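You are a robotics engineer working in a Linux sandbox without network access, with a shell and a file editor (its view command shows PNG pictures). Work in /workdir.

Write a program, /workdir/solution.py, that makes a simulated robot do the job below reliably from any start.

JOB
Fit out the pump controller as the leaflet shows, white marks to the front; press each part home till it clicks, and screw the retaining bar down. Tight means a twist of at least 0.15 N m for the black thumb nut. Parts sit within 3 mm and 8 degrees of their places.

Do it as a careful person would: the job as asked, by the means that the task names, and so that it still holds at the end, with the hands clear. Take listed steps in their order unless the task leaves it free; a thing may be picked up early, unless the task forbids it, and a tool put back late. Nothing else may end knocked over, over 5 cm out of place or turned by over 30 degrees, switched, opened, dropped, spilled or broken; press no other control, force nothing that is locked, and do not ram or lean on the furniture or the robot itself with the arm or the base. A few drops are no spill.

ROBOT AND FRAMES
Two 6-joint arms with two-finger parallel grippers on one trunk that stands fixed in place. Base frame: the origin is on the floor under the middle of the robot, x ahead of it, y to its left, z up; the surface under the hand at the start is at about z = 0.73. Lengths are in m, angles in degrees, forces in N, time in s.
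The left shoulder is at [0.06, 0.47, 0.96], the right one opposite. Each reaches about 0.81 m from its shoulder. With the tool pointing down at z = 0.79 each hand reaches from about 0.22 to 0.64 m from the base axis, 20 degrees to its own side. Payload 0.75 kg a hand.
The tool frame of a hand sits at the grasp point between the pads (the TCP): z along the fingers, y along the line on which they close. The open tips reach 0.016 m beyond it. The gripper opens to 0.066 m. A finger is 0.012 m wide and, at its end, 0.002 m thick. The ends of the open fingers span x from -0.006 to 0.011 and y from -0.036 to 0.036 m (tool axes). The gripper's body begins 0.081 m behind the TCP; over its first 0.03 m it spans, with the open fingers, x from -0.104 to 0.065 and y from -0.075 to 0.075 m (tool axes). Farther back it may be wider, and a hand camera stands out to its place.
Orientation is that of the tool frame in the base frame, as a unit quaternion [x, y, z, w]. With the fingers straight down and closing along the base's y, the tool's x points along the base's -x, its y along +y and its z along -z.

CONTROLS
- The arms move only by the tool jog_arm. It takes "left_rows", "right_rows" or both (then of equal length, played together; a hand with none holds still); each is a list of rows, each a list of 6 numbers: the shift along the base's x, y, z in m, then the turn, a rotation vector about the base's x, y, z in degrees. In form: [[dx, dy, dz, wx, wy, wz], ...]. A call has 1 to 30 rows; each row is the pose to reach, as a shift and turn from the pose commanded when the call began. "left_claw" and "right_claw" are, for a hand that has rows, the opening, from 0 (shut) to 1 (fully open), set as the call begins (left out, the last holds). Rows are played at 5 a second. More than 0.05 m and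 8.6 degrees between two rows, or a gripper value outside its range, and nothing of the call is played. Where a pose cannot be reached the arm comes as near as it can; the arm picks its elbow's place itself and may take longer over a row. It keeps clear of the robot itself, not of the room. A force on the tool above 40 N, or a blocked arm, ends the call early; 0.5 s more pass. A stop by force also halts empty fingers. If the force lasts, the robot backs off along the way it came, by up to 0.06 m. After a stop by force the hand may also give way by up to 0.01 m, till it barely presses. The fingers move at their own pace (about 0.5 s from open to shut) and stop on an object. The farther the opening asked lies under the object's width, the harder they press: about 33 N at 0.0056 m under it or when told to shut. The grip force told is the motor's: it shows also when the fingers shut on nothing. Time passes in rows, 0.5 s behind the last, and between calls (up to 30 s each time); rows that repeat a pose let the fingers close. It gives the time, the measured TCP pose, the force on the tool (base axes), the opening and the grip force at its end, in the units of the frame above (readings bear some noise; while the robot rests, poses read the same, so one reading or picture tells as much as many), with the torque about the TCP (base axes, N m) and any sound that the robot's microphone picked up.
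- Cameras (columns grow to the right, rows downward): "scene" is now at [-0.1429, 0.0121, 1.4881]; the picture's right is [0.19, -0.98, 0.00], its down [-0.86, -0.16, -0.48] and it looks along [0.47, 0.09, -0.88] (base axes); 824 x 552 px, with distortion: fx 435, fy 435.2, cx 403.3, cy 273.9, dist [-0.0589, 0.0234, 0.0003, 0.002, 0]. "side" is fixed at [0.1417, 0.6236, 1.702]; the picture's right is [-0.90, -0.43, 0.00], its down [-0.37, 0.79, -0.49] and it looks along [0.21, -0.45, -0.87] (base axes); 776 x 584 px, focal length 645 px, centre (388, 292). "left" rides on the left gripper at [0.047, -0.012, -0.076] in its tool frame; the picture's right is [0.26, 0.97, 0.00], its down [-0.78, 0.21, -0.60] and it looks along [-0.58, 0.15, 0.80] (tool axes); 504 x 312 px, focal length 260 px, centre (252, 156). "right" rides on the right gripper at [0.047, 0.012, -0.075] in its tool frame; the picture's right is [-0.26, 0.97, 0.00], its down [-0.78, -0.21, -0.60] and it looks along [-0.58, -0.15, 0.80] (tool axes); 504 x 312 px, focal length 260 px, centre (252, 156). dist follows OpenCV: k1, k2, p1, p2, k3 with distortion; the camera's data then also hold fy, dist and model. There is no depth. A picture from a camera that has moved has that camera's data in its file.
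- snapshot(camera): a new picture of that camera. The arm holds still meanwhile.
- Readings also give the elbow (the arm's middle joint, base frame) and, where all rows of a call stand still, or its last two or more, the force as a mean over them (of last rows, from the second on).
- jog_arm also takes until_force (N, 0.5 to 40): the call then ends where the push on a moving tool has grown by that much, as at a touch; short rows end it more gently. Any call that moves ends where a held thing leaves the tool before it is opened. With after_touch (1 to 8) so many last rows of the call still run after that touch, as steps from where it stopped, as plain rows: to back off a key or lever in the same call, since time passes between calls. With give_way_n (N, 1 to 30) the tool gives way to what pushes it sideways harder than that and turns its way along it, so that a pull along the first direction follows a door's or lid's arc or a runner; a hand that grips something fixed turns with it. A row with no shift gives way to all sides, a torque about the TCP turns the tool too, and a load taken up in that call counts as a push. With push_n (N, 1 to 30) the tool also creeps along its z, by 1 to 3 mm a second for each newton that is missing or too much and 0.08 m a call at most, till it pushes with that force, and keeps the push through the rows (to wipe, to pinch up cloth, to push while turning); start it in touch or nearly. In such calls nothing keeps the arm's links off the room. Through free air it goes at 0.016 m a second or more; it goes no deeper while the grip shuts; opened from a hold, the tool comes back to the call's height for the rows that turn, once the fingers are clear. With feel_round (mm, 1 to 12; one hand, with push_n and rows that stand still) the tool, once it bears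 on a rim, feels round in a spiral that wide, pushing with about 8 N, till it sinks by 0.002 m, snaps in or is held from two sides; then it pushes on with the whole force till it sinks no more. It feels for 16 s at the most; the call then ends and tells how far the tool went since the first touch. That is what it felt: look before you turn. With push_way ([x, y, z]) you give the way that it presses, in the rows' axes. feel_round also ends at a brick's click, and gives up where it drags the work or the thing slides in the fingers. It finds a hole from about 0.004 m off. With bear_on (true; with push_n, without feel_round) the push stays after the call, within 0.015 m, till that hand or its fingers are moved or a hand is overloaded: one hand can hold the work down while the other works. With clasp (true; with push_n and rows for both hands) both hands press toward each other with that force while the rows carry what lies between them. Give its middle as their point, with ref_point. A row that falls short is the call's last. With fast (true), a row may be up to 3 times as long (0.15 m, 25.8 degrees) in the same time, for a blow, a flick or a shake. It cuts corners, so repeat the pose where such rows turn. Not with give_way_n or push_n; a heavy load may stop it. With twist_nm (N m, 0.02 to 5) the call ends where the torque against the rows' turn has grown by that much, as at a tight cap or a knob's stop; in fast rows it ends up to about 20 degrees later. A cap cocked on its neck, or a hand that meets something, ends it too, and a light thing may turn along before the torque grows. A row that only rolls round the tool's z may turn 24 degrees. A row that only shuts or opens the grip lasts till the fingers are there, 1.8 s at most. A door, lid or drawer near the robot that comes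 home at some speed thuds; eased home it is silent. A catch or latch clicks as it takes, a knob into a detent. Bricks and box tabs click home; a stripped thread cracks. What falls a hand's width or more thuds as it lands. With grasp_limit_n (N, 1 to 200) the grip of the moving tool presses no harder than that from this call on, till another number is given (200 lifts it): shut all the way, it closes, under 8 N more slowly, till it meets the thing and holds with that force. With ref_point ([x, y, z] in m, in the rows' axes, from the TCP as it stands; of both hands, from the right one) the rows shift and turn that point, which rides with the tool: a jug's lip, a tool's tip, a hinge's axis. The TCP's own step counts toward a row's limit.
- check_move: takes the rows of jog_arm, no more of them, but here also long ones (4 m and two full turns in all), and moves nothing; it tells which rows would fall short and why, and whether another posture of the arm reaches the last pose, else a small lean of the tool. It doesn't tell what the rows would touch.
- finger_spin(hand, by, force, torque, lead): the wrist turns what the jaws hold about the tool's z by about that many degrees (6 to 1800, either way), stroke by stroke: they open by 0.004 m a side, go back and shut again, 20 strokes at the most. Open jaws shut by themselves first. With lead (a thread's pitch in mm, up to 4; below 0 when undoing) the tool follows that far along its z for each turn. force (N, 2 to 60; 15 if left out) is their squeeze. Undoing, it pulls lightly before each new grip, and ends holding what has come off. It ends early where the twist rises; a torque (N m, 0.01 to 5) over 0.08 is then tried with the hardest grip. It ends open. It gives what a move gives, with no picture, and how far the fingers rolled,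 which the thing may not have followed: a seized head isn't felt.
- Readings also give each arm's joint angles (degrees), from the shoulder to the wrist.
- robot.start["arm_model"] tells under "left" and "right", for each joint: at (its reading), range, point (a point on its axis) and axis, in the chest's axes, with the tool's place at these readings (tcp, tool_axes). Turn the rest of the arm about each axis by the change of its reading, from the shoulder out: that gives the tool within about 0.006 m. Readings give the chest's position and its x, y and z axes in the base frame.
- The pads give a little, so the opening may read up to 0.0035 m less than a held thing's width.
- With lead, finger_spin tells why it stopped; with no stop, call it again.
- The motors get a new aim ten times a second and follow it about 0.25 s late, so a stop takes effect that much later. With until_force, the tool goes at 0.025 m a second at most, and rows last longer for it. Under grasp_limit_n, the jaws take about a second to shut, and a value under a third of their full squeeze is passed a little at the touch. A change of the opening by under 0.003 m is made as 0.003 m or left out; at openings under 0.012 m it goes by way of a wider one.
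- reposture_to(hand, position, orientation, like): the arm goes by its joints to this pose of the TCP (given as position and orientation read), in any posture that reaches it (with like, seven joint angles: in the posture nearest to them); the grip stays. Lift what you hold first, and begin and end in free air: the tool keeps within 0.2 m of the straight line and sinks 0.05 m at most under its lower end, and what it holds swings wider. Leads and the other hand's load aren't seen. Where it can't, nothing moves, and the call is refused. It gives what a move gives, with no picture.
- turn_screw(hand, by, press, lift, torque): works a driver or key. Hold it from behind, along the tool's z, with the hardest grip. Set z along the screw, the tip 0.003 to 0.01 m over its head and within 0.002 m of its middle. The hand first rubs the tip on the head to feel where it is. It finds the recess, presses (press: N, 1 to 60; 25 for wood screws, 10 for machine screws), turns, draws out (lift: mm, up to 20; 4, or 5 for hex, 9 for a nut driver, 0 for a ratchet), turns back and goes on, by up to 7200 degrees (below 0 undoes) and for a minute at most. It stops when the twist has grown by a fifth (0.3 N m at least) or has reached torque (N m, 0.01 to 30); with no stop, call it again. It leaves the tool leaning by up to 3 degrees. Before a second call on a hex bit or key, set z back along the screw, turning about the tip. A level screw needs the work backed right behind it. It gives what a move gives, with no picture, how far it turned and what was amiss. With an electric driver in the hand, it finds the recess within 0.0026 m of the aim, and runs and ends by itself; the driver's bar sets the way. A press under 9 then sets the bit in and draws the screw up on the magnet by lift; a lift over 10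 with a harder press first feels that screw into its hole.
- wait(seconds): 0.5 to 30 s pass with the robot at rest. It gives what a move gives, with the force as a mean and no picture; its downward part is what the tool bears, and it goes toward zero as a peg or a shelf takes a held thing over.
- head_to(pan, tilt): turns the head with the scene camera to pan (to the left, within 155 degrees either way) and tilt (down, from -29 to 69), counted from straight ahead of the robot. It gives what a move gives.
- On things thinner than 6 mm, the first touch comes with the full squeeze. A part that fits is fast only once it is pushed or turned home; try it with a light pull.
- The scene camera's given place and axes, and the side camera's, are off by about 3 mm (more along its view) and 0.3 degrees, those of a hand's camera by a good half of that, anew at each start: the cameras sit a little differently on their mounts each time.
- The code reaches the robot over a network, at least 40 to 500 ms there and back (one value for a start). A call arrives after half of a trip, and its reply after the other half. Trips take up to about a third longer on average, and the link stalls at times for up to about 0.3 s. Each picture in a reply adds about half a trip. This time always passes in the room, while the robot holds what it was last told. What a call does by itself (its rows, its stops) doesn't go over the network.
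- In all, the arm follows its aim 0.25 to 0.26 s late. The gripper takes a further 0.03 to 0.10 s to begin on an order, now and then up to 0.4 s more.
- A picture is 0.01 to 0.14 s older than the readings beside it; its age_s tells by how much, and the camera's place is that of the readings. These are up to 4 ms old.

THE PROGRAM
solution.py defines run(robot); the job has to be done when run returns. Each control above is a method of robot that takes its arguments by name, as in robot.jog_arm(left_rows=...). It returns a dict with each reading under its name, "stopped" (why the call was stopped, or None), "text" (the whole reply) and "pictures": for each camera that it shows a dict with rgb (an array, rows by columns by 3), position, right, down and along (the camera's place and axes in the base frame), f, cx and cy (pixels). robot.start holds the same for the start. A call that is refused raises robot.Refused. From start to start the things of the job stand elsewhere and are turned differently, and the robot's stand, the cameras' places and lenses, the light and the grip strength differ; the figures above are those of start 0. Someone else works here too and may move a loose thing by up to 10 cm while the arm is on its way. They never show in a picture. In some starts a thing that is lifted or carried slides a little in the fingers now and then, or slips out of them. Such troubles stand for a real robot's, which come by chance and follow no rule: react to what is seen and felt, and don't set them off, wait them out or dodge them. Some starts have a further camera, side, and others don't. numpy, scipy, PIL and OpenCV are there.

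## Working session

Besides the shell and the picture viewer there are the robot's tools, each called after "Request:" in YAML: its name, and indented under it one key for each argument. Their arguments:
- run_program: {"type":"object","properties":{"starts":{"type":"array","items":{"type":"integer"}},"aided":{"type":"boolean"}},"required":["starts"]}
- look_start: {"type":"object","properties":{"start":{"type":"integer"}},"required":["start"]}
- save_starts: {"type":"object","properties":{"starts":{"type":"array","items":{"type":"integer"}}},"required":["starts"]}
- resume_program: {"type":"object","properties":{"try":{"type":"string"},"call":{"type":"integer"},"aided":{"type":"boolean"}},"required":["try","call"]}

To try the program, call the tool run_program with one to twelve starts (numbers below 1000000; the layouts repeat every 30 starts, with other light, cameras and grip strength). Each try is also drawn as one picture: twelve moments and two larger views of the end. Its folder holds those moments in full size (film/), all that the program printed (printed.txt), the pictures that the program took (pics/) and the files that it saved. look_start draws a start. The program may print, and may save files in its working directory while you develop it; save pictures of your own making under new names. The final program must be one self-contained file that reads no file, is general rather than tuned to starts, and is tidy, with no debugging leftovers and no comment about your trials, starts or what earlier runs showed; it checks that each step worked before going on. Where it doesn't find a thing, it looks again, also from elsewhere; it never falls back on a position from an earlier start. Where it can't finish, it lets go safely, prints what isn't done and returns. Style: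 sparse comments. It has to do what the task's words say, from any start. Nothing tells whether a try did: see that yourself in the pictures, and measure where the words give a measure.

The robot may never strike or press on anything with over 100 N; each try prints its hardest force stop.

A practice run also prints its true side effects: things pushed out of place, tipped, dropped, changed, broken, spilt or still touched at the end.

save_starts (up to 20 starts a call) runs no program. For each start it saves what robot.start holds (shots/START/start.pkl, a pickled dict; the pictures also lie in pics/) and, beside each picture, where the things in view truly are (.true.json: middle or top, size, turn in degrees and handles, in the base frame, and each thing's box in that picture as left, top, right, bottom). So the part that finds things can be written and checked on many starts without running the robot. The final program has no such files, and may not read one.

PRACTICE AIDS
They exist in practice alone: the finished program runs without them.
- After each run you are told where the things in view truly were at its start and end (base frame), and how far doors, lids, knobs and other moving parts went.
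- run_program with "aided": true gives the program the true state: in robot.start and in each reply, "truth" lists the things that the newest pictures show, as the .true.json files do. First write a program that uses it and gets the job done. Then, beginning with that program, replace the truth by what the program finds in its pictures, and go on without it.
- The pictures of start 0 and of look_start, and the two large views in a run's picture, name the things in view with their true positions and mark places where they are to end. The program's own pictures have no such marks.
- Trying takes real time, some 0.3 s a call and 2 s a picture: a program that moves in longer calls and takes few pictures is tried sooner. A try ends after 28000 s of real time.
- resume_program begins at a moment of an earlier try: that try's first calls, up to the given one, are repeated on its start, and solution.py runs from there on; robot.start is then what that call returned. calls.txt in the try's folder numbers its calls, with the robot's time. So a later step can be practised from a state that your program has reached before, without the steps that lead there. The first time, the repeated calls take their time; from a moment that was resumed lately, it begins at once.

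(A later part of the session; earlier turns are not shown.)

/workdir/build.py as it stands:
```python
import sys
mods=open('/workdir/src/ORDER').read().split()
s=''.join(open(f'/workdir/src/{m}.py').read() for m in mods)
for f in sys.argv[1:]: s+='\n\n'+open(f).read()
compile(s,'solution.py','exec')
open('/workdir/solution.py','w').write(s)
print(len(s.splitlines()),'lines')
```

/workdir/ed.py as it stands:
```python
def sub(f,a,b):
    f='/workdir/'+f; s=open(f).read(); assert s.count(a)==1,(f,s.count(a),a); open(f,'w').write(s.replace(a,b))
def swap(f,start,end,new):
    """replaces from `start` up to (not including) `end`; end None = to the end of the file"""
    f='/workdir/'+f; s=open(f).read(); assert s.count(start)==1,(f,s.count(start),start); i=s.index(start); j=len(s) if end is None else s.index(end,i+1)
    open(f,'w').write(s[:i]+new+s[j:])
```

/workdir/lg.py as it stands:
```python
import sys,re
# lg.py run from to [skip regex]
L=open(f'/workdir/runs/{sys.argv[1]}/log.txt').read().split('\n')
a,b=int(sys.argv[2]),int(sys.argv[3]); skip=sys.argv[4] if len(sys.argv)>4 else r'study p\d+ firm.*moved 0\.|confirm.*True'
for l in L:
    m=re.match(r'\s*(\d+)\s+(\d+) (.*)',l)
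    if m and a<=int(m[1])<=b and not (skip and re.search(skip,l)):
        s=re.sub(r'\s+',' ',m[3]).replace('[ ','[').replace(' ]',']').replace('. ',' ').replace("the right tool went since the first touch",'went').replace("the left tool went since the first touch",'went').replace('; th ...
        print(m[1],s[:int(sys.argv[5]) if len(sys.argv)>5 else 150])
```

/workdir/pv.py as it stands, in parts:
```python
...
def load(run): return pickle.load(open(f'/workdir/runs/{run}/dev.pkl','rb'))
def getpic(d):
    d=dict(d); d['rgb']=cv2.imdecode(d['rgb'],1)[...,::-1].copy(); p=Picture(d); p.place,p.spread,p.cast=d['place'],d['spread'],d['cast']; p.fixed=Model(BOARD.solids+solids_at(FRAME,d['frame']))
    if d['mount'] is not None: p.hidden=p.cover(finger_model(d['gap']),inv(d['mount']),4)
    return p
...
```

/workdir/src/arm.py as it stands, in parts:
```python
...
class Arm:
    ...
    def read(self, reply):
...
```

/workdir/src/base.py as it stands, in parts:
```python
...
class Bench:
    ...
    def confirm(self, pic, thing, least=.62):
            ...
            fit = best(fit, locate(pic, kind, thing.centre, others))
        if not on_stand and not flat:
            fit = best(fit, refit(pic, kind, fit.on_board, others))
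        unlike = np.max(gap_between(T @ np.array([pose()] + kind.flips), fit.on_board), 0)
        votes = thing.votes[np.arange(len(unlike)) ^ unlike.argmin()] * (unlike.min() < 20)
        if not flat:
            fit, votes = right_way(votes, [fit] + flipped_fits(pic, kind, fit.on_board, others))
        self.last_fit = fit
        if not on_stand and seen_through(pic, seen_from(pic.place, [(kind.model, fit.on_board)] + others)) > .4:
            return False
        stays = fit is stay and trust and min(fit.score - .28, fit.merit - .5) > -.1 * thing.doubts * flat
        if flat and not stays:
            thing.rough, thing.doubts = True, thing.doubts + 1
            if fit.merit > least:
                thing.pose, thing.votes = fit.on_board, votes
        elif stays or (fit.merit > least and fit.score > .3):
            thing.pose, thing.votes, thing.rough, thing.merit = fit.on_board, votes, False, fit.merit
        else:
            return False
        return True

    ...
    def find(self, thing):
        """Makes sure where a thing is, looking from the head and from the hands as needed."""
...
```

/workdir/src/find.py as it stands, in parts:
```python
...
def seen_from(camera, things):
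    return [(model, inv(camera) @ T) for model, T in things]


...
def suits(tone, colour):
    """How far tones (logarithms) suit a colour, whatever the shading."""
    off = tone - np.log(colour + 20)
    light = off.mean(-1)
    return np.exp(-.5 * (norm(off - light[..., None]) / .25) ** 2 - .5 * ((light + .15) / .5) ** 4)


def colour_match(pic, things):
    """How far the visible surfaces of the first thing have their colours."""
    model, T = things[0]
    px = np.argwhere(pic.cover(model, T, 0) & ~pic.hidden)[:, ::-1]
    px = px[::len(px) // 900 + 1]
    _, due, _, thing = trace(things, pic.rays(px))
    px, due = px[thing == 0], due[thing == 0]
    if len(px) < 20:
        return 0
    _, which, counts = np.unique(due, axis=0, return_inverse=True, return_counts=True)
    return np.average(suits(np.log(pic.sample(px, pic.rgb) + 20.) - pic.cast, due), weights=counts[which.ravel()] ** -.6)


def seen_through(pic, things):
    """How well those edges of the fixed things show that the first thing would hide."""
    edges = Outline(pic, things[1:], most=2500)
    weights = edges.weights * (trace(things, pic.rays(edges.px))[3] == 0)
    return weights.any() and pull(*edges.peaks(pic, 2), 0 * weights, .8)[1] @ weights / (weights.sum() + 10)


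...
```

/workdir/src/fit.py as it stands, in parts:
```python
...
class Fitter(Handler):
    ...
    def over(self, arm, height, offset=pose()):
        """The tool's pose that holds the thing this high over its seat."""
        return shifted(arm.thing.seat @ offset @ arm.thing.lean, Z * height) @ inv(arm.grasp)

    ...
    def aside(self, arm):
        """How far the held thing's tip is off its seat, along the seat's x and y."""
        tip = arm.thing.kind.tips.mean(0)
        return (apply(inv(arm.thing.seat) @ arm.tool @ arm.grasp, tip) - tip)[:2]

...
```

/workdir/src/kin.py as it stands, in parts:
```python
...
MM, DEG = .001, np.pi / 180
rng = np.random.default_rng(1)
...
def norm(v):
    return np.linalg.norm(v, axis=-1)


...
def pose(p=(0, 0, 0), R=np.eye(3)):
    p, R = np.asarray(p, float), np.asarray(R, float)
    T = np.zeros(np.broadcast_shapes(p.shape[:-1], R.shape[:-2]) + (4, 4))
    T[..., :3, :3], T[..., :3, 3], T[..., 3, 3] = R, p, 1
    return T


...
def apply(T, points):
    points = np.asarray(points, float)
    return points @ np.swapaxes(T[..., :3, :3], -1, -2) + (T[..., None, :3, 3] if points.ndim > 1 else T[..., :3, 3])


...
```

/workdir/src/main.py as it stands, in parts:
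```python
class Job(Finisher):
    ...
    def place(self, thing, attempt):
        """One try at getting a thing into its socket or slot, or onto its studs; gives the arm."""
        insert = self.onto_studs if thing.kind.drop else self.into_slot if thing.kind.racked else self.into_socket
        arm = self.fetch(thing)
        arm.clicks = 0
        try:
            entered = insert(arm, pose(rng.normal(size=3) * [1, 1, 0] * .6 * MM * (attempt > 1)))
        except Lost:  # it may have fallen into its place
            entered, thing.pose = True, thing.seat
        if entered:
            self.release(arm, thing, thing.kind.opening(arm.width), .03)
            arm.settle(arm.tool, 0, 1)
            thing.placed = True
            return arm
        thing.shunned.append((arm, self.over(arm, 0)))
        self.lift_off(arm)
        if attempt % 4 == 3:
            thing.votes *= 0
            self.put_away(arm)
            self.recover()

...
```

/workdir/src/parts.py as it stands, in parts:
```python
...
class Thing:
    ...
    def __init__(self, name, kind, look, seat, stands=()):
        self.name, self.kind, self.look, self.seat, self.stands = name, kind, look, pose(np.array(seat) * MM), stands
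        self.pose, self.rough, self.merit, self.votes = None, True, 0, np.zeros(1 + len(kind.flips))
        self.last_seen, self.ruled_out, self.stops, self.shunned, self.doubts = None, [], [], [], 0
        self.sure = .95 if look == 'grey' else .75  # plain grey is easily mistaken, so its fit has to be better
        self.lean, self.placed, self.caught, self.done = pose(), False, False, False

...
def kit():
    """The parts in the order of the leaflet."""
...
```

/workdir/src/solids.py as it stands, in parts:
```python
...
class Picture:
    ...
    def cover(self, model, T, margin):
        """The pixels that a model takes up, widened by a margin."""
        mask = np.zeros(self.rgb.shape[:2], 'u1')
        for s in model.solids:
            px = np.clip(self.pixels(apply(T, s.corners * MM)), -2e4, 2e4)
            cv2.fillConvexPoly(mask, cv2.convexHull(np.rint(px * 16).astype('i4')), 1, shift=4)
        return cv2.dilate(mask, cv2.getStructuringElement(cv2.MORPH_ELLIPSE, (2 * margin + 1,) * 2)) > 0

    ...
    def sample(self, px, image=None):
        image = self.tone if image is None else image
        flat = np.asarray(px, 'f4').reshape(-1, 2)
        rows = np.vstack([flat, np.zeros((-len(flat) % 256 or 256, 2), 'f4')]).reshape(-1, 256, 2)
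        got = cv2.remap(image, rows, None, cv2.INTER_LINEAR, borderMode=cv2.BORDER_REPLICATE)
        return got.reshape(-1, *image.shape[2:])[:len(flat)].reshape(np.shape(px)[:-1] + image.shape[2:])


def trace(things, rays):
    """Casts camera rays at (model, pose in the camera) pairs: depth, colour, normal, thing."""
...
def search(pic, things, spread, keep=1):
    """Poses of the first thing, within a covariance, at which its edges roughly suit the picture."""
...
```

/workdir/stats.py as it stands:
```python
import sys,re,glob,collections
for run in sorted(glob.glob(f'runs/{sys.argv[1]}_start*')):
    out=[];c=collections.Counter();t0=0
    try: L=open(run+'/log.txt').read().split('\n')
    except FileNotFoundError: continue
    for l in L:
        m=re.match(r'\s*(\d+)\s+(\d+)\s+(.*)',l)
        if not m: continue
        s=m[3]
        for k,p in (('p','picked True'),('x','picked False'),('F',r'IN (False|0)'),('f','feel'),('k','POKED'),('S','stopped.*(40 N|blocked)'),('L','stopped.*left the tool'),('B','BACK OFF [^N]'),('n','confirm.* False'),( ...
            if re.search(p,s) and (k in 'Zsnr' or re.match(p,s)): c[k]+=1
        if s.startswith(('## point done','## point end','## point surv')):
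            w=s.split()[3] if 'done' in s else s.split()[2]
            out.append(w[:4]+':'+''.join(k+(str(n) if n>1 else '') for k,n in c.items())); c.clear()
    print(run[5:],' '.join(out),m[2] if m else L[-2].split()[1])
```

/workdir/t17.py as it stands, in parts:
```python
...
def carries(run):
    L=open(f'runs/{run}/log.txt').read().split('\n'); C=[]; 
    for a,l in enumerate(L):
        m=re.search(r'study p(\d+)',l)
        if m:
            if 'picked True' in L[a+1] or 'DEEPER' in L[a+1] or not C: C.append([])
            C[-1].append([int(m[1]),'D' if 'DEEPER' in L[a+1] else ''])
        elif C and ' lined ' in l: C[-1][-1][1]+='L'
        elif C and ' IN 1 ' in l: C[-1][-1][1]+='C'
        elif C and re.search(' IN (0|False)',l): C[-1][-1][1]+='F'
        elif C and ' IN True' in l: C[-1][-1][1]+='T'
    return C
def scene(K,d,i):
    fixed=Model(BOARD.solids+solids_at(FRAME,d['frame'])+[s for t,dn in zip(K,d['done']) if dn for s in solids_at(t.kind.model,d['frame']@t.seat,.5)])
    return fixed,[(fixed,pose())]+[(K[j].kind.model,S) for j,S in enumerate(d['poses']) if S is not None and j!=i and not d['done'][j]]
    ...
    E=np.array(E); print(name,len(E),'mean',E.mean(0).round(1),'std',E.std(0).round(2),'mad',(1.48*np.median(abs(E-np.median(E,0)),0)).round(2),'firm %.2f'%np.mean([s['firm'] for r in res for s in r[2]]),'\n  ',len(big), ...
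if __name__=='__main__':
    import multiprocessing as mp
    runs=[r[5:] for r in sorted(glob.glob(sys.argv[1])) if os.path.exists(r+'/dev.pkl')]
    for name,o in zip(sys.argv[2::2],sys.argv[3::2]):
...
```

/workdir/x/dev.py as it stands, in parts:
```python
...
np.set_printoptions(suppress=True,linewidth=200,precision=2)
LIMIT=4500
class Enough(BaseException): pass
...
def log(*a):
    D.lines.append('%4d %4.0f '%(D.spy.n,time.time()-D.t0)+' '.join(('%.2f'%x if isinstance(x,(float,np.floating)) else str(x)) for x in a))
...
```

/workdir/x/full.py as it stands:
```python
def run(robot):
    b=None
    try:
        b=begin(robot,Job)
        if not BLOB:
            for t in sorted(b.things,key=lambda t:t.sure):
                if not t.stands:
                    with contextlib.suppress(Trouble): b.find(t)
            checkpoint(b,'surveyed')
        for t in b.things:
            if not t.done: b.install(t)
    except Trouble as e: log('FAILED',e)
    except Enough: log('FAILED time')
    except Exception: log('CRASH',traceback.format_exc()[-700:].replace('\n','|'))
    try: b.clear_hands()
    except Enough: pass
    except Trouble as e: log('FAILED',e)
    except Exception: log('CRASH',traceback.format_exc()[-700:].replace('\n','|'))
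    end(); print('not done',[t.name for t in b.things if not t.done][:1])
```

```bash
cd /workdir && cat > t.py <<'E'
from ed import *
sub('src/main.py','''            entered = insert(arm, pose(rng.normal(size=3) * [1, 1, 0] * .6 * MM * (attempt > 1)))
''','''            entered = insert(arm, pose(rng.normal(size=3) * [1, 1, 0] * .6 * MM * (attempt > 1) - Y * thing.drift))
''')
sub('src/main.py','''        thing.shunned.append((arm, self.over(arm, 0)))
''','''        thing.shunned.append((arm, self.over(arm, 0)))
        thing.drift = thing.kind.racked * np.clip(self.aside(arm)[1] / 2, -.003, .003)
''')
sub('src/parts.py','''self.lean, self.placed, self.caught, self.done = pose(), False, False, False''','''self.lean, self.drift, self.placed, self.caught, self.done = pose(), 0, False, False, False''')
E
python t.py; python lg.py 037_start39 0 200 'study.*moved 0\.|bear|frame' 140 | head -120
```

```text
5 set up [-0.39 0 -0.74] ['grey plug']
11  confirm p3 green plug False 0.35 0.72 0.72 [-135.1 -166.5 7.9] up [1 0 -0.]
15  confirm p5 green plug False 0.41 0.77 0.79 [-57.2 -74.5 45.1] up [0.24 -0.02 -0.97]
19  confirm p7 green plug False 0.30 0.73 0.66 [-135.6 -166.4 8.2] up [1 0 -0.]
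21  confirm p8 green plug False 0.52 0.66 0.80 [-67.6 -77.2 37.7] up [0.99 -0.05 -0.14]
37  confirm p16 green plug False 0.31 0.52 0.56 [-65.4 -17.1 40.] up [0 -0 1.]
64  confirm p29 green plug False 0.46 0.34 0.63 [-70.7 35 43.1] up [0.95 -0.06 -0.3]
66  confirm p30 green plug False 0.70 0.54 0.97 [63.7 142.5 49.3] up [-0.11 0.05 -0.99]
68  confirm p31 green plug False 0.55 0.41 0.74 [60.9 147 32.4] up [1 -0 0.]
85  confirm p39 rear relay True 0.67 0.55 0.94 [58.6 -341.3 11.5] up [1 0 -0.]
87  confirm p40 front relay True 0.60 0.63 0.92 [27.8 -232.5 10.7] up [-1 0.01 -0.01]
89  confirm p41 supply module True 0.41 0.84 0.83 [159.2 -354.9 15.1] up [0.06 -0.97 0.21]
91  confirm p42 left thumb nut True 0.54 0.77 0.93 [-117.5 -227.2 7.] up [0 -0 1.]
93  confirm p43 right thumb nut True 0.47 0.60 0.78 [-149.5 -56.1 7.1] up [-0 -0 1.]
97  confirm p45 grey plug True 0.71 0.96 1.15 [-112 -93.8 8.5] up [1 0.02 -0.05]
97 ## point surveyed
101  confirm p47 green plug False 0.34 0.78 0.73 [-135.4 -166.3 8.5] up [1 0.03 -0.03]
103  confirm p48 green plug False 0.34 0.63 0.66 [-69.7 -76.2 32.4] up [1 -0 -0.01]
107  confirm p50 green plug False 0.28 0.77 0.67 [-131.1 -163.9 8.2] up [1 0 0.]
109  confirm p51 green plug False 0.36 0.63 0.67 [-69.8 -76.5 32.4] up [1 -0 -0.01]
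111  look p52 False 0.44 246 0.14
125  confirm p59 green plug True 0.31 0.68 0.65 [25.9 -152.8 39.6] up [0 1 -0.]
125 plan green plug 1200 10.46 R w16 c0.5 30>60(1,-401 up) R w31 c0.0 5>5(seat)
127  confirm p60 green plug False 0.19 0.46 0.42 [25.4 -152.6 39.6] up [0 1 0.]
127 picked False 50.00 0.00
129  confirm p61 green plug False 0.49 0.46 0.72 [61.8 -146.8 45.7] up [0 -0.11 -0.99]
137 COMB p65 green plug 0.18 [26 -153 0.] [-5.1 -93 25.9] up [0.97 -0.02 0.22]
141  confirm p67 green plug False 0.36 0.75 0.73 [-135.6 -166.1 8.4] up [1 0.03 -0.03]
143  confirm p68 green plug False 0.51 0.66 0.78 [-67.5 -77 37.] up [0.99 -0.01 -0.14]
151 COMB p72 green plug 0.13 [26 -153 0.] [-39.3 -146 27.5] up [-0.14 0.78 0.62]
155  confirm p74 green plug True 0.35 0.77 0.73 [-135.7 -166.2 8.5] up [1 0.03 -0.03]
155 plan green plug 1500 17.13 R w31 c0.6 4>5(-86,-244 ly) R w31 c0.6 55>35(seat)
158  look p75 False 0.32 234 0.40
158  confirm p75 green plug True 0.51 0.88 0.95 [-135.1 -166.3 8.2] up [1 0.03 -0.02]
163  look p76 False 0.33 186 0.25
163 picked True 29.90 32.70
163 plan green plug 1200 14.69 R w31 c0.0 -1>4(-83,-219 ly) R w31 c0.6 55>35(seat)
172  confirm p78 green plug True 0.55 0.88 0.99 [-77.8 -225.2 7.3] up [1 -0 0.01]
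172 plan green plug 1200 9.67 R w31 c2.5 55>35(seat)
175  confirm p79 green plug True 0.54 0.33 0.70 [-78.2 -224.2 7.6] up [1 -0 -0.]
180  study p80 LOOSE 0.48 1.79 0.55 moved 1.68 [0.7 0.2 -0.2 0.6 -2.8 -0.2] gap 29.9 
180 picked True 29.90 32.90
180 plan green plug 0 4.34 R w31 c0.0 -1>38(seat)
182 ## point over green plug
194  lined [-0.3 -0 11.1 0.1 -0.1 0.1]
197  feel [-0.6 -3.3 15 -7.3 0.9 6.3] [-12.6 -13.2 10.9] ['went: [-0.0014, 0.0016, 0.0078]']
199  feel [-3.2 -3.3 7.7 -1.5 -0.4 3.] [-6.5 -4.9 10.] ['went: [-0.0005, 0.0003, 0.0001]']
```

```bash
cd /workdir && export OMP_NUM_THREADS=1 && python pv.py 3 1.3 0 037_start39 3 7 47 5 30 59 && python lg.py 037_start39 194 290 'frame' 140 | head -70
```

```text
194  lined [-0.3 -0 11.1 0.1 -0.1 0.1]
196  bear 8 [0.5 -1.1 6.2 0.2 -0.1 1.8] [-4.2 -2.8 8.9] 
197  feel [-0.6 -3.3 15 -7.3 0.9 6.3] [-12.6 -13.2 10.9] ['went: [-0.0014, 0.0016, 0.0078]']
198  bear 18 [-2.7 -3.1 7.6 -0.5 -0.3 2.9] [11.1 11.9 12.7] 
199  feel [-3.2 -3.3 7.7 -1.5 -0.4 3.] [-6.5 -4.9 10.] ['went: [-0.0005, 0.0003, 0.0001]']
200  bear 18 [-3.8 -3.4 7.1 0.1 -0.4 0.5] [11.5 10.7 17.9] 
201  bear 0 [-4.7 1.9 9.4 1.3 0.6 -0.9] [-6.5 -5.7 -0.6] 
202  study p86 firm 0.68 0.86 0.69 moved 0.58 gap 29.9 [-5 2.1 10.5 1.3 0.9 -1.]
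202  IN False [-5 2.1 10.5 1.3 0.9 -1.]
204  study p87 firm 0.71 0.24 0.71 moved 0.27 gap 29.9 [-14.8 2.6 18.9 0.9 2.6 -0.9]
204 plan green plug 0 6.08 R w31 c0.0 -1>37(seat)
206  study p88 firm 0.70 0.19 0.70 moved 0.24 gap 29.9 [-12.1 -4.5 21.1 -1.3 2.7 0.3]
206 ## point over green plug
208  study p89 firm 0.71 0.13 0.71 moved 0.20 gap 29.9 [-12.2 -1.2 7.2 -1 2.3 0.6]
211  study p90 firm 0.70 0.09 0.70 moved 0.17 gap 29.9 [-12 1.9 7.9 -1 1.5 0.8]
214  study p91 firm 0.67 0.10 0.67 moved 0.20 gap 29.9 [0.7 0.2 12.3 0.1 0 0.]
217  study p92 firm 0.67 0.09 0.67 moved 0.19 gap 29.9 [-0 0.9 11 0.1 -0.2 -0.2]
219  lined [-0.4 -0 11.8 -0.1 0.1 0.]
221  bear 8 [0.6 -0.8 6.4 0.2 0.1 0.2] [4.8 5.2 7.4] 
222 stopped stopped in row 3 (right hand): it sank and bears again, or is held from two sides
222  feel [0.3 -1.2 9 -0.7 0 3.9] [-10.8 -9.4 1.4] ['went: [-0.0002, 0.0005, 0.0026]', 'stopped in row 3 (right hand): it sank and bears again, 
223  bear 18 [0.3 -1.6 7 -0.7 -0.5 1.8] [13.2 13.6 17.8] 
224  feel [0.7 -0.6 4.4 0.8 -2.9 -0.5] [-9.4 -0.7 8.2] ['went: [-0.0008, 0.0, -0.0022]']
225  bear 18 [0.7 -0.5 4.1 0.6 -0.4 0.2] [-10.4 -9.1 18.] 
226  bear 18 [2.3 -1.2 4.7 1.1 -0 1.6] [-11.6 -11.3 19.6] 
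227  bear 26 [2.4 -1.2 4.7 1.1 0 1.6] [-7.4 -6.4 27.3] 
228  bear 34 [2.4 -1 4.6 1.1 -0 1.5] [-12.1 -10.6 32.8] 
228  pushed 0 [2.4 -1 4.6 1.1 -0 1.5]
229  bear 0 [1.8 -1.1 5.2 1.7 0.5 2.] [3.8 -1.5 2.1] 
230  study p93 firm 0.68 0.38 0.69 moved 0.24 gap 29.9 [-0.1 -0.2 5.8 1.7 0.5 1.4]
230  IN True [-0.1 -0.2 5.8 1.7 0.5 1.4]
233 ## point released
234  look p94 True 0.60 855 15.98
234  rise p94 green plug 5.54 0.69 [0.3 -0.1 5.5 1.2 1.7 0.7]
244 stopped stopped in row 5 (right hand): the force on the tool passed its limit at 40 N (the readings are from after the stop)
247 POKED 0
248  rise p96 green plug None 0.04 [-0.1 0.1 -0.3 -0.4 -0 0.1]
250  rise p97 green plug None 0.11 [0.2 0.1 6.7 -0.2 0.9 0.1]
252  rise p98 green plug None 0.09 [0.1 0.1 6.5 -0.3 0.6 -0.1]
252  confirm p98 green plug True 0.62 0.82 1.04 [-46.6 -73 47.] up [-0.01 -0 1.]
252 plan green plug 0 0.95 R w31 c0.0 0>0(seat)
254  confirm p99 green plug True 0.36 0.86 0.78 [-47.5 -73 46.8] up [-0.01 -0 1.]
260  study p100 LOOSE 0.28 1.16 0.40 moved 9.44 [-2.4 0.2 -5.4 0.9 20.3 -0.1] gap 30.2 [-2.9 0.8 31.8 -0.2 21.1 3.7]
260 picked True 30.20 32.90
260 plan green plug 0 1.32 R w31 c0.0 -1>20(seat)
262  study p101 LOOSE 0.32 0.15 0.53 moved 7.24 [0.5 0.1 4.6 -0.2 -13 -0.] gap 30.2 [-0.1 2.1 32.2 0.3 -12.7 0.3]
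262 plan green plug 0 0.67 R w31 c0.0 -1>8(seat)
264  study p102 firm 0.59 0.30 0.60 moved 0.25 gap 30.2 [0.2 -0.4 25.7 0.1 -0.4 0.]
264 ## point over green plug
266  study p103 firm 0.50 0.07 0.51 moved 0.13 gap 30.2 [0.9 0.8 10.7 0.3 0.1 0.2]
269  study p104 firm 0.49 0.02 0.49 moved 0.07 gap 30.2 [-1 0.8 11.6 0.1 0.2 0.1]
271  study p105 firm 0.51 0.05 0.51 moved 0.09 gap 30.2 [-0.5 -0.2 10.9 0.1 0.2 0.1]
273  study p106 firm 0.50 0.03 0.51 moved 0.06 gap 30.2 [-0.1 -0.2 11 0 0.3 -0.1]
273  lined [-0.1 -0.2 11 0 0.3 -0.1]
275  bear 8 [-0.4 0.2 7.2 0.1 -0 0.2] [-1.1 0.9 9.1] 
276  feel [-0.2 0.5 6.1 0.6 -0.3 0.2] [1.5 1.9 9.1] ['went: [-0.0001, -0.0001, -0.0012]']
277  bear 18 [-0.2 0.4 5.7 0 -0.2 0.5] [-2.8 -2.8 17.4] 
278  feel [-0.5 0 5.4 -0.7 0 1.2] [0.2 0.8 9.6] ['went: [-0.0001, 0.0, -0.0005]']
279  bear 18 [-0.3 0.2 5.2 -0.4 0.2 0.8] [3.4 6.2 20.6] 
280  bear 0 [-0.4 0.3 5.3 -0.2 0.2 0.7] [0.5 0.7 2.] 
281  study p107 firm 0.52 0.44 0.52 moved 0.29 gap 29.9 [-0.9 0.4 5.7 -0.2 0.6 0.9]
281  IN True [-0.9 0.4 5.7 -0.2 0.6 0.9]
284 ## point released
285  rise p108 green plug 4.73 0.64 [-0 0.1 4.7 -0.9 0.4 0.3]
```

View /workdir/v/a.png

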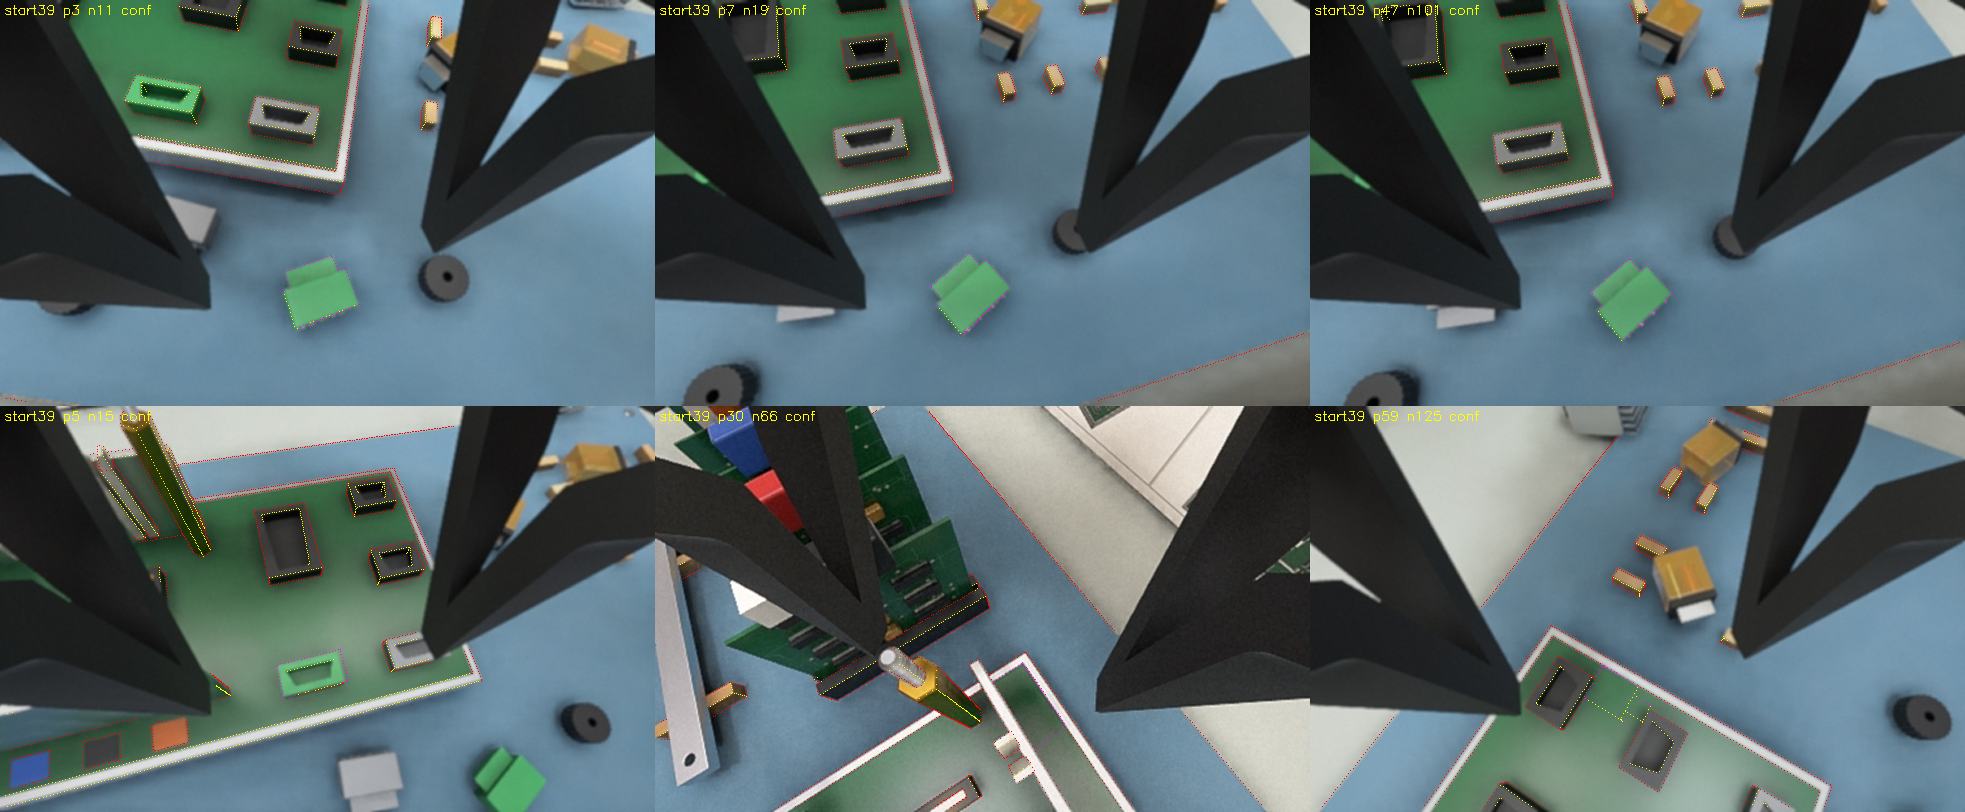

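```bash
cd /workdir && export OMP_NUM_THREADS=1 && cat > t22.py <<'E'
from pv import *
import glob,re
from t17 import scene
def unlike(pic,things):
    model,T=things[0]
    px=np.argwhere(pic.cover(model,T,0)&~pic.hidden)[:,::-1]; px=px[::len(px)//900+1]
    rays=pic.rays(px); _,due,_,thing=trace(things,rays); px,due,rays=px[thing==0],due[thing==0],rays[thing==0]
    if len(px)<20: return 0,0
    back=np.nan_to_num(trace(things[1:],rays)[1],nan=200)
    tone=np.log(pic.sample(px,pic.rgb)+20.)-pic.cast
    a,b=suits(tone,due),suits(tone,back)
    return np.mean(a-b),np.mean(b)
def job(run):
    R=load(run); K=kit(); L=open(f'runs/{run}/log.txt').read().split('\n'); rows=[]; used={}; last={}; truth={}
    names=[t.name for t in K]
    for l in L:
        m=re.search(r'confirm p(\d+) (.*) (True|False|ROUGH) ([\d.-]+) ([\d.-]+) ([\d.-]+)',l)
        if m:
            k=int(m[1]); i=names.index(m[2]); j=used.get((k,i),0); used[k,i]=j+1
            T=[S for e,S in R['pics'][k]['show'] if e==i][j]; cur=i
            if i in truth or i>4 and i<11: continue
            last[i]=T; rows.append([k,i,T,m[3],float(m[4]),float(m[5]),float(m[6])])
        if 'picked True' in l and cur not in truth and cur in last: truth[cur]=last[cur]
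    out=[]
    for k,i,T,ok,s,c,m in rows:
        d=R['pics'][k]; p=getpic(d); p.fixed,others=scene(K,d,i); kind=K[i].kind
        things=seen_from(p.place,[(kind.model,T)]+others)
        dist=min([norm(apply(T,kind.centre)-apply(truth[j],kind.centre))/MM for j in truth if K[j].look==K[i].look],default=-1)
        out.append((run,k,i,ok,s,c,m,*unlike(p,things),float(seen_through(p,things)),dist,apply(T,kind.centre)[2]/MM))
    return out
if __name__=='__main__':
    import multiprocessing as mp
    runs=[r[5:] for r in sorted(glob.glob('runs/03[67]_start*')) if os.path.exists(r+'/dev.pkl')]
    with mp.Pool(2) as P: res=sum(P.map(job,runs,1),[])
    pickle.dump(res,open('v/conf.pkl','wb'))
E
time python t22.py; python - <<'E'
import pickle,numpy as np
res=pickle.load(open('/workdir/v/conf.pkl','rb'))
for name,I in (('green',[0]),('grey',[1]),('relay',[2,3]),('supply',[4]),('nut',[11,12])):
    T=[r for r in res if r[2] in I and 0<=r[10]<6]; F=[r for r in res if r[2] in I and r[10]>=6]
    print(name,len(T),len(F),'true merit',np.percentile([r[6] for r in T],[0,5,25,50]).round(2),'gain',np.percentile([r[7] for r in T],[0,5,25,50]).round(2))
    for r in sorted(T,key=lambda r:r[6])[:6]: print('   T',r[0][2:],r[1],r[3],np.round(r[4:],2))
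    for r in sorted(F,key=lambda r:-r[6])[:12]: print('   F',r[0][2:],r[1],r[3],np.round(r[4:],2))
E
```

```text
green 29 12 true merit [0.66 0.69 0.73 0.93] gain [-0.05  0.2   0.32  0.36]
   T 7_start39 7 False [0.3  0.73 0.66 0.35 0.45 0.   0.45 8.21]
   T 7_start39 50 False [0.28 0.77 0.67 0.29 0.48 0.   4.68 8.19]
   T 7_start44 13 True [ 0.46  0.5   0.71 -0.05  0.62  0.    0.    8.62]
   T 7_start39 3 False [0.35 0.72 0.72 0.39 0.44 0.   0.38 7.92]
   T 7_start23 12 True [0.44 0.57 0.73 0.35 0.4  0.   0.   8.11]
   T 7_start39 47 False [0.34 0.78 0.73 0.36 0.45 0.   0.39 8.48]
   F 7_start39 30 False [ 7.0000e-01  5.4000e-01  9.7000e-01 -1.8000e-01  6.7000e-01  7.0000e-01
  3.6956e+02  4.9310e+01]
   F 7_start39 8 False [5.2000e-01 6.6000e-01 8.0000e-01 7.0000e-02 5.0000e-01 5.4000e-01
 1.1562e+02 3.7750e+01]
   F 7_start39 5 False [4.1000e-01 7.7000e-01 7.9000e-01 2.0000e-02 7.5000e-01 4.5000e-01
 1.2594e+02 4.5070e+01]
   F 7_start39 68 False [5.1000e-01 6.6000e-01 7.8000e-01 7.0000e-02 4.9000e-01 5.3000e-01
 1.1561e+02 3.7000e+01]
   F 7_start39 31 False [ 5.5000e-01  4.1000e-01  7.4000e-01 -2.7000e-01  6.8000e-01  4.9000e-01
  3.7037e+02  3.2400e+01]
   F 7_start39 61 False [ 4.900e-01  4.600e-01  7.200e-01 -1.500e-01  6.200e-01  4.500e-01
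  2.014e+02  4.569e+01]
   F 7_start39 51 False [ 3.6000e-01  6.3000e-01  6.7000e-01 -5.0000e-02  5.6000e-01  5.6000e-01
  1.1366e+02  3.2380e+01]
   F 7_start39 48 False [ 3.4000e-01  6.3000e-01  6.6000e-01 -5.0000e-02  5.5000e-01  5.4000e-01
  1.1395e+02  3.2390e+01]
   F 7_start39 59 True [ 3.1000e-01  6.8000e-01  6.5000e-01 -8.0000e-02  7.6000e-01  3.8000e-01
  1.6458e+02  3.9570e+01]
   F 7_start39 29 False [  0.46   0.34   0.63  -0.48   0.66   0.51 214.18  43.08]
   F 7_start39 16 False [3.1000e-01 5.2000e-01 5.6000e-01 1.2000e-01 2.8000e-01 5.8000e-01
 1.6773e+02 4.0010e+01]
   F 7_start39 60 False [1.9000e-01 4.6000e-01 4.2000e-01 2.0000e-01 1.5000e-01 5.8000e-01
 1.6417e+02 3.9590e+01]
grey 24 3 true merit [0.92 0.99 1.06 1.18] gain [0.13 0.2  0.3  0.34]
   T 7_start44 25 True [0.56 0.71 0.92 0.24 0.62 0.   0.   9.14]
   T 7_start36 10 True [0.66 0.65 0.98 0.29 0.57 0.   0.27 8.34]
   T 7_start36 22 True [0.7  0.65 1.02 0.29 0.56 0.   0.   8.24]
   T 7_start23 25 True [0.58 0.92 1.04 0.33 0.59 0.   0.   7.94]
   T 7_start22 25 True [0.66 0.79 1.05 0.36 0.54 0.   0.   8.55]
   T 7_start26 24 True [0.76 0.58 1.05 0.23 0.53 0.   0.   7.99]
   F 7_start31 14 False [3.9000e-01 8.5000e-01 7.5000e-01 5.0000e-02 8.0000e-01 0.0000e+00
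 7.9109e+02 5.7300e+00]
   F 7_start31 13 False [3.0000e-01 8.3000e-01 7.1000e-01 2.0000e-02 8.0000e-01 0.0000e+00
 8.6232e+02 1.1700e+00]
   F 7_start31 12 False [2.5000e-01 7.9000e-01 6.5000e-01 6.0000e-02 7.3000e-01 0.0000e+00
 8.0148e+02 5.0400e+00]
relay 52 0 true merit [0.68 0.88 0.95 1.02] gain [-0.41  0.18  0.35  0.43]
   T 7_start39 122 True [ 0.52  0.34  0.68  0.12  0.3   0.03  0.   11.07]
   T 7_start44 66 True [ 0.56  0.24  0.68 -0.41  0.54  0.    0.   11.91]
   T 7_start39 135 True [ 0.67  0.42  0.87  0.32  0.11  0.04  0.   10.29]
   T 7_start44 7 True [ 0.65  0.45  0.88  0.22  0.17  0.    0.66 11.86]
   T 7_start44 38 True [ 0.7   0.37  0.88  0.02  0.24  0.    0.   11.65]
   T 7_start26 34 True [ 0.55  0.69  0.9   0.38  0.32  0.    0.49 10.71]
supply 26 2 true merit [0.83 0.83 0.92 1.05] gain [-0.04 -0.01  0.11  0.16]
   T 7_start39 41 True [ 0.41  0.84  0.83  0.07  0.85  0.02  1.44 15.08]
   T 7_start51 74 True [ 0.59  0.48  0.83  0.45  0.13  0.04  0.   20.14]
   T 7_start23 65 True [ 0.47  0.74  0.84  0.23  0.55  0.02  0.   19.55]
   T 7_start39 144 True [ 0.56  0.62  0.86 -0.02  0.62  0.16  0.   15.33]
   T 7_start26 6 True [ 0.44  0.89  0.88  0.09  0.84  0.07  2.27 16.33]
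   T 7_start22 68 True [ 0.52  0.78  0.91  0.15  0.72  0.13  0.   18.05]
   F 7_start33 6 False [ 0.38  0.52  0.64 -0.22  0.74  0.33 30.35 19.76]
   F 7_start25 6 False [ 0.22  0.46  0.45 -0.41  0.82  0.47 54.75 29.24]
nut 44 3 true merit [0.62 0.72 0.93 1.  ] gain [-0.45 -0.4  -0.08  0.09]
   T 7_start26 174 True [ 0.53  0.17  0.62 -0.45  0.62  0.    0.    8.1 ]
   T 7_start44 151 True [0.33 0.67 0.67 0.24 0.52 0.   0.   7.11]
   T 7_start25 164 True [ 0.55  0.33  0.71 -0.25  0.59  0.    0.    7.34]
   T 7_start44 9 True [ 0.51  0.51  0.77 -0.01  0.56  0.    0.17  7.08]
   T 7_start39 43 True [0.47 0.6  0.78 0.1  0.58 0.   1.53 7.13]
   T 7_start31 186 True [ 0.71  0.19  0.8  -0.42  0.59  0.    0.    7.61]
   F 7_start25 5 True [ 0.68  0.35  0.85 -0.29  0.58  0.   66.04  7.09]
   F 7_start25 162 False [ 0.    0.    0.   -0.99  0.99  0.   66.04  7.09]
   F 7_start51 6 False [ 0.000e+00  1.000e-02  0.000e+00 -9.800e-01  9.900e-01  0.000e+00
  7.134e+01  1.134e+01]
real	0m15.459s
user	0m28.144s
sys	0m1.185s
```

```bash
cd /workdir && cat > t.py <<'E'
from ed import *
swap('src/find.py','def colour_match(','def seen_through(','''def surface(pic, things):
    """The rays, the tones and the due colours of some pixels that show the first thing."""
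    px = np.argwhere(pic.cover(*things[0], 0) & ~pic.hidden)[:, ::-1]
    px = px[::len(px) // 900 + 1]
    _, due, _, thing = trace(things, pic.rays(px))
    return pic.rays(px[thing == 0]), np.log(pic.sample(px[thing == 0], pic.rgb) + 20.) - pic.cast, due[thing == 0]


def colour_match(pic, things):
    """How far the visible surfaces of the first thing have their colours."""
    _, tones, due = surface(pic, things)
    if len(due) < 20:
        return 0
    _, which, counts = np.unique(due, axis=0, return_inverse=True, return_counts=True)
    return np.average(suits(tones, due), weights=counts[which.ravel()] ** -.6)


def stands_out(pic, things):
    """Tells whether the first thing suits the picture's colours clearly better than what lies behind it."""
    rays, tones, due = surface(pic, things)
    return len(due) > 20 and np.mean(suits(tones, due) - suits(tones, np.nan_to_num(trace(things[1:], rays)[1], nan=200))) > .25


''')
sub('src/base.py','''        if not on_stand and seen_through(pic, seen_from(pic.place, [(kind.model, fit.on_board)] + others)) > .4:
            return False
''','''        things = seen_from(pic.place, [(kind.model, fit.on_board)] + others)
        if not on_stand and seen_through(pic, things) > .4:
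            return False
        least = max(least - .12 * stands_out(pic, things), .62)
''')
sub('src/base.py','fit.merit > least and fit.score > .3)','fit.merit > least and fit.score > .27)')
E
python t.py; grep -n "point done orange\|point done retaining" runs/037_start37/log.txt;  python lg.py 037_start37 520 760 'study.*moved 0\.|frame|turned|rise.*nut' 150 | awk '/done orange/{f=1} f' | head -60
```

```text
338: 483 1736 ## point done orange card
384: 578 1961 ## point done retaining bar
```

```bash
cd /workdir && python lg.py 037_start37 483 578 'frame' 150; python stats.py 037
```

```text
483  rise p139 orange card 0 0.70 [0 -0 -0.6 -0.2 -0.1 0.]
483 ## point done orange card
486  confirm p140 retaining bar True 0.80 0.84 1.22 [-105 309.7 16.2] up [-0 0 1.]
486 plan retaining bar 0 4.01 L w18 c0.3 5>5(seat)
488  confirm p141 retaining bar True 0.79 0.93 1.26 [-105.4 309.5 16.4] up [-0 0 1.]
493  study p142 firm 0.47 1.08 0.50 moved 0.64 gap 17.1 
493 picked True 17.10 33.40
493 plan retaining bar 0 2.63 L w18 c0.0 -1>5(seat)
494 stopped stopped in row 4 (left hand): the held thing left the tool
503 COMB p146 retaining bar 0.95 [-96 303 0.] [-97.8 273.5 19.8] up [0.6 -0 0.8]
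503 plan retaining bar 0 4.47 L w18 c0.3 37>5(seat)
505  confirm p147 retaining bar True 0.48 0.77 0.86 [-95.5 273.9 20.1] up [0.6 -0.01 0.8]
513  confirm p148 retaining bar True 0.41 0.75 0.76 [-99.1 273.7 20.6] up [0.6 -0.01 0.8]
513 picked False 23.00 0.00
516  confirm p149 retaining bar True 0.79 0.89 1.21 [-103.5 305.6 16.5] up [-0.06 0.03 1.]
516 plan retaining bar 0 3.96 L w18 c0.3 7>5(seat)
518  confirm p150 retaining bar True 0.81 0.89 1.26 [-103.9 304.8 16.4] up [-0.05 0.02 1.]
523  study p151 firm 0.51 2.41 0.52 moved 0.83 gap 17.2 
523 picked True 17.20 33.40
523 plan retaining bar 0 2.80 L w18 c0.0 -1>5(seat)
524 stopped stopped in row 4 (left hand): the held thing left the tool
533 COMB p155 retaining bar 0.99 [-97 306 0.] [-98.1 309.1 19.9] up [0.71 0.03 0.7]
533 plan retaining bar 0 4.78 L w18 c0.3 45>5(seat)
535  confirm p156 retaining bar ROUGH 0.70 0.79 1.04 [-96 308.5 18.1] up [0.02 -0.02 1.]
535 picked False 49.80 0.10
537  confirm p157 retaining bar True 0.82 0.85 1.24 [-98.3 308.9 18.5] up [0.02 -0.02 1.]
537 plan retaining bar 0 3.99 L w18 c0.3 4>5(seat)
539  confirm p158 retaining bar True 0.83 0.90 1.28 [-98.1 308.5 18.4] up [0.02 -0.02 1.]
544  study p159 firm 0.49 3.89 0.50 moved 1.67 gap 17.1 
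544 picked True 17.10 33.10
544 plan retaining bar 0 2.27 L w18 c0.0 -1>4(seat)
546  study p160 firm 0.76 1.64 0.77 moved 1.14 gap 17.1 [-1.7 -0.1 34.5 0.5 1.2 -0.3]
546 ## point over retaining bar
548  study p161 firm 0.77 0.22 0.78 moved 0.36 gap 17.1 [-0.3 0.2 18.5 0.8 1.1 -0.3]
551  study p162 firm 0.71 0.99 0.73 moved 0.89 gap 17.1 [-1.5 -0.2 22.6 -0.4 -0.1 -0.]
554  study p163 firm 0.74 2.12 0.77 moved 1.27 gap 17.1 [0.4 0.3 25.9 0.4 -0.4 -0.3]
557  study p164 firm 0.78 0.70 0.79 moved 0.58 gap 17.1 [-0.6 0.1 23.7 -0.1 0.1 -0.1]
559  lined [-0.1 0.3 23.7 0.2 -0.3 -0.1]
562  study p165 firm 0.75 0.15 0.75 moved 0.37 gap 17.1 [-1 -0.6 11.6 -0.1 0 0.1]
564  study p166 firm 0.75 0.04 0.76 moved 0.15 gap 17.1 [-1 -0.6 6.6 -0.3 -0.1 0.]
564  IN True [-1 -0.6 6.6 -0.3 -0.1 0.] 7.13
567 ## point released
568  rise p167 retaining bar 7.35 0.70 [-0.7 -0 7.3 1.6 -1.3 -0.2]
577 POKED 0
578  rise p169 retaining bar 0 0.72 [-0.7 0 -1.3 -0.1 -1 -0.]
578 ## point done retaining bar
578 plan left thumb nut 1200 9.06 R w23 c0.0 0>0(-140,-88 up) L w23 c0.0 0>0(seat)
037_start22 surv: gree:p2fk grey:p2f rear:p3f fron:p2f supp:p red:p yell:p blue:p2Sk3 blac:p oran:p reta:p left:ps2f righ:p end: 2464
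037_start23 surv: gree:p2sf grey:p3f rear:p3f fron:pf supp:p red:p yell:p blue:p blac:p oran:p reta:p left:pf righ:pf end: 2301
037_start24 surv: gree:p2f2k grey:p3f rear:p3xsf fron:pf2 supp:p red:p yell:p blue:p blac:p oran:p reta:pf left:p righ:p end: 2467
037_start25 surv:n gree:p2f grey:p3f rear:p2f fron:p2f supp:S6B3xs2p2 red:p yell:p blue:p blac:p oran:p reta:pf left:p2 righ:nxp end: 2549
037_start26 surv: gree:p2srf grey:pfs rear:xp3f fron:p2f supp:p red:p yell:p blue:s3pS blac:s3pF oran:s3pF2 reta:p left:p2 righ:p end: 2665
037_start31 surv:n3 gree:p2s2f grey:p3sf rear:p2 fron:p3f supp:p red:p yell:p blue:np blac:p2s5 oran:p reta:p left:p2 righ:p end: 2687
037_start33 surv:n gree:p3f grey:p2f rear:p2sf2 fron:p3f2 supp:p red:p yell:ps6F3Sk3 blue:np2 blac:p oran:s2pk3S reta:p2s7Ff left:p3f2sF end:pFf 4506
037_start36 surv: gree:p2f grey:p3fs rear:p2f fron:p3f end:B4 1267
037_start37 surv: gree:p2f3F grey:p2f2 rear:p3sf fron:p2f supp:pf red:p yell:p blue:ps2F blac:p oran:p reta:p3L2x2rk left:p2 righ:p end: 2881
037_start39 surv:n8 gree:n8xp3f6FSk2s2 grey:p2f rear:p2f2 fron:Zspf supp:p2 red:sp yell:p blue:ps blac:s5p2SF oran:sp reta:p2s3f left:p2 righ:pf end: 3911
037_start44 surv: gree:p2sf grey:sp2f rear:p3s2f3k fron:p2f supp:p2 red:p yell:p blue:p blac:n2p oran:p reta:p left:pf righ:p end: 2516
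037_start51 surv:n gree:p2f grey:p3f rear:p2f fron:Bp3f supp:p2 red:nps yell:p blue:np3s5 blac:sp oran:s13p2F reta:ps4fF left:p3s righ:p end: 4056
```

```bash
cd /workdir && sed -i 's/^LIMIT=4500/LIMIT=6500/' x/dev.py && python build.py x/dev.py x/full.py && python -c "import ast;ast.parse(open('solution.py').read())" && rm -rf old/src_038 && cp -r src old/src_038
```

```text
2201 lines
```

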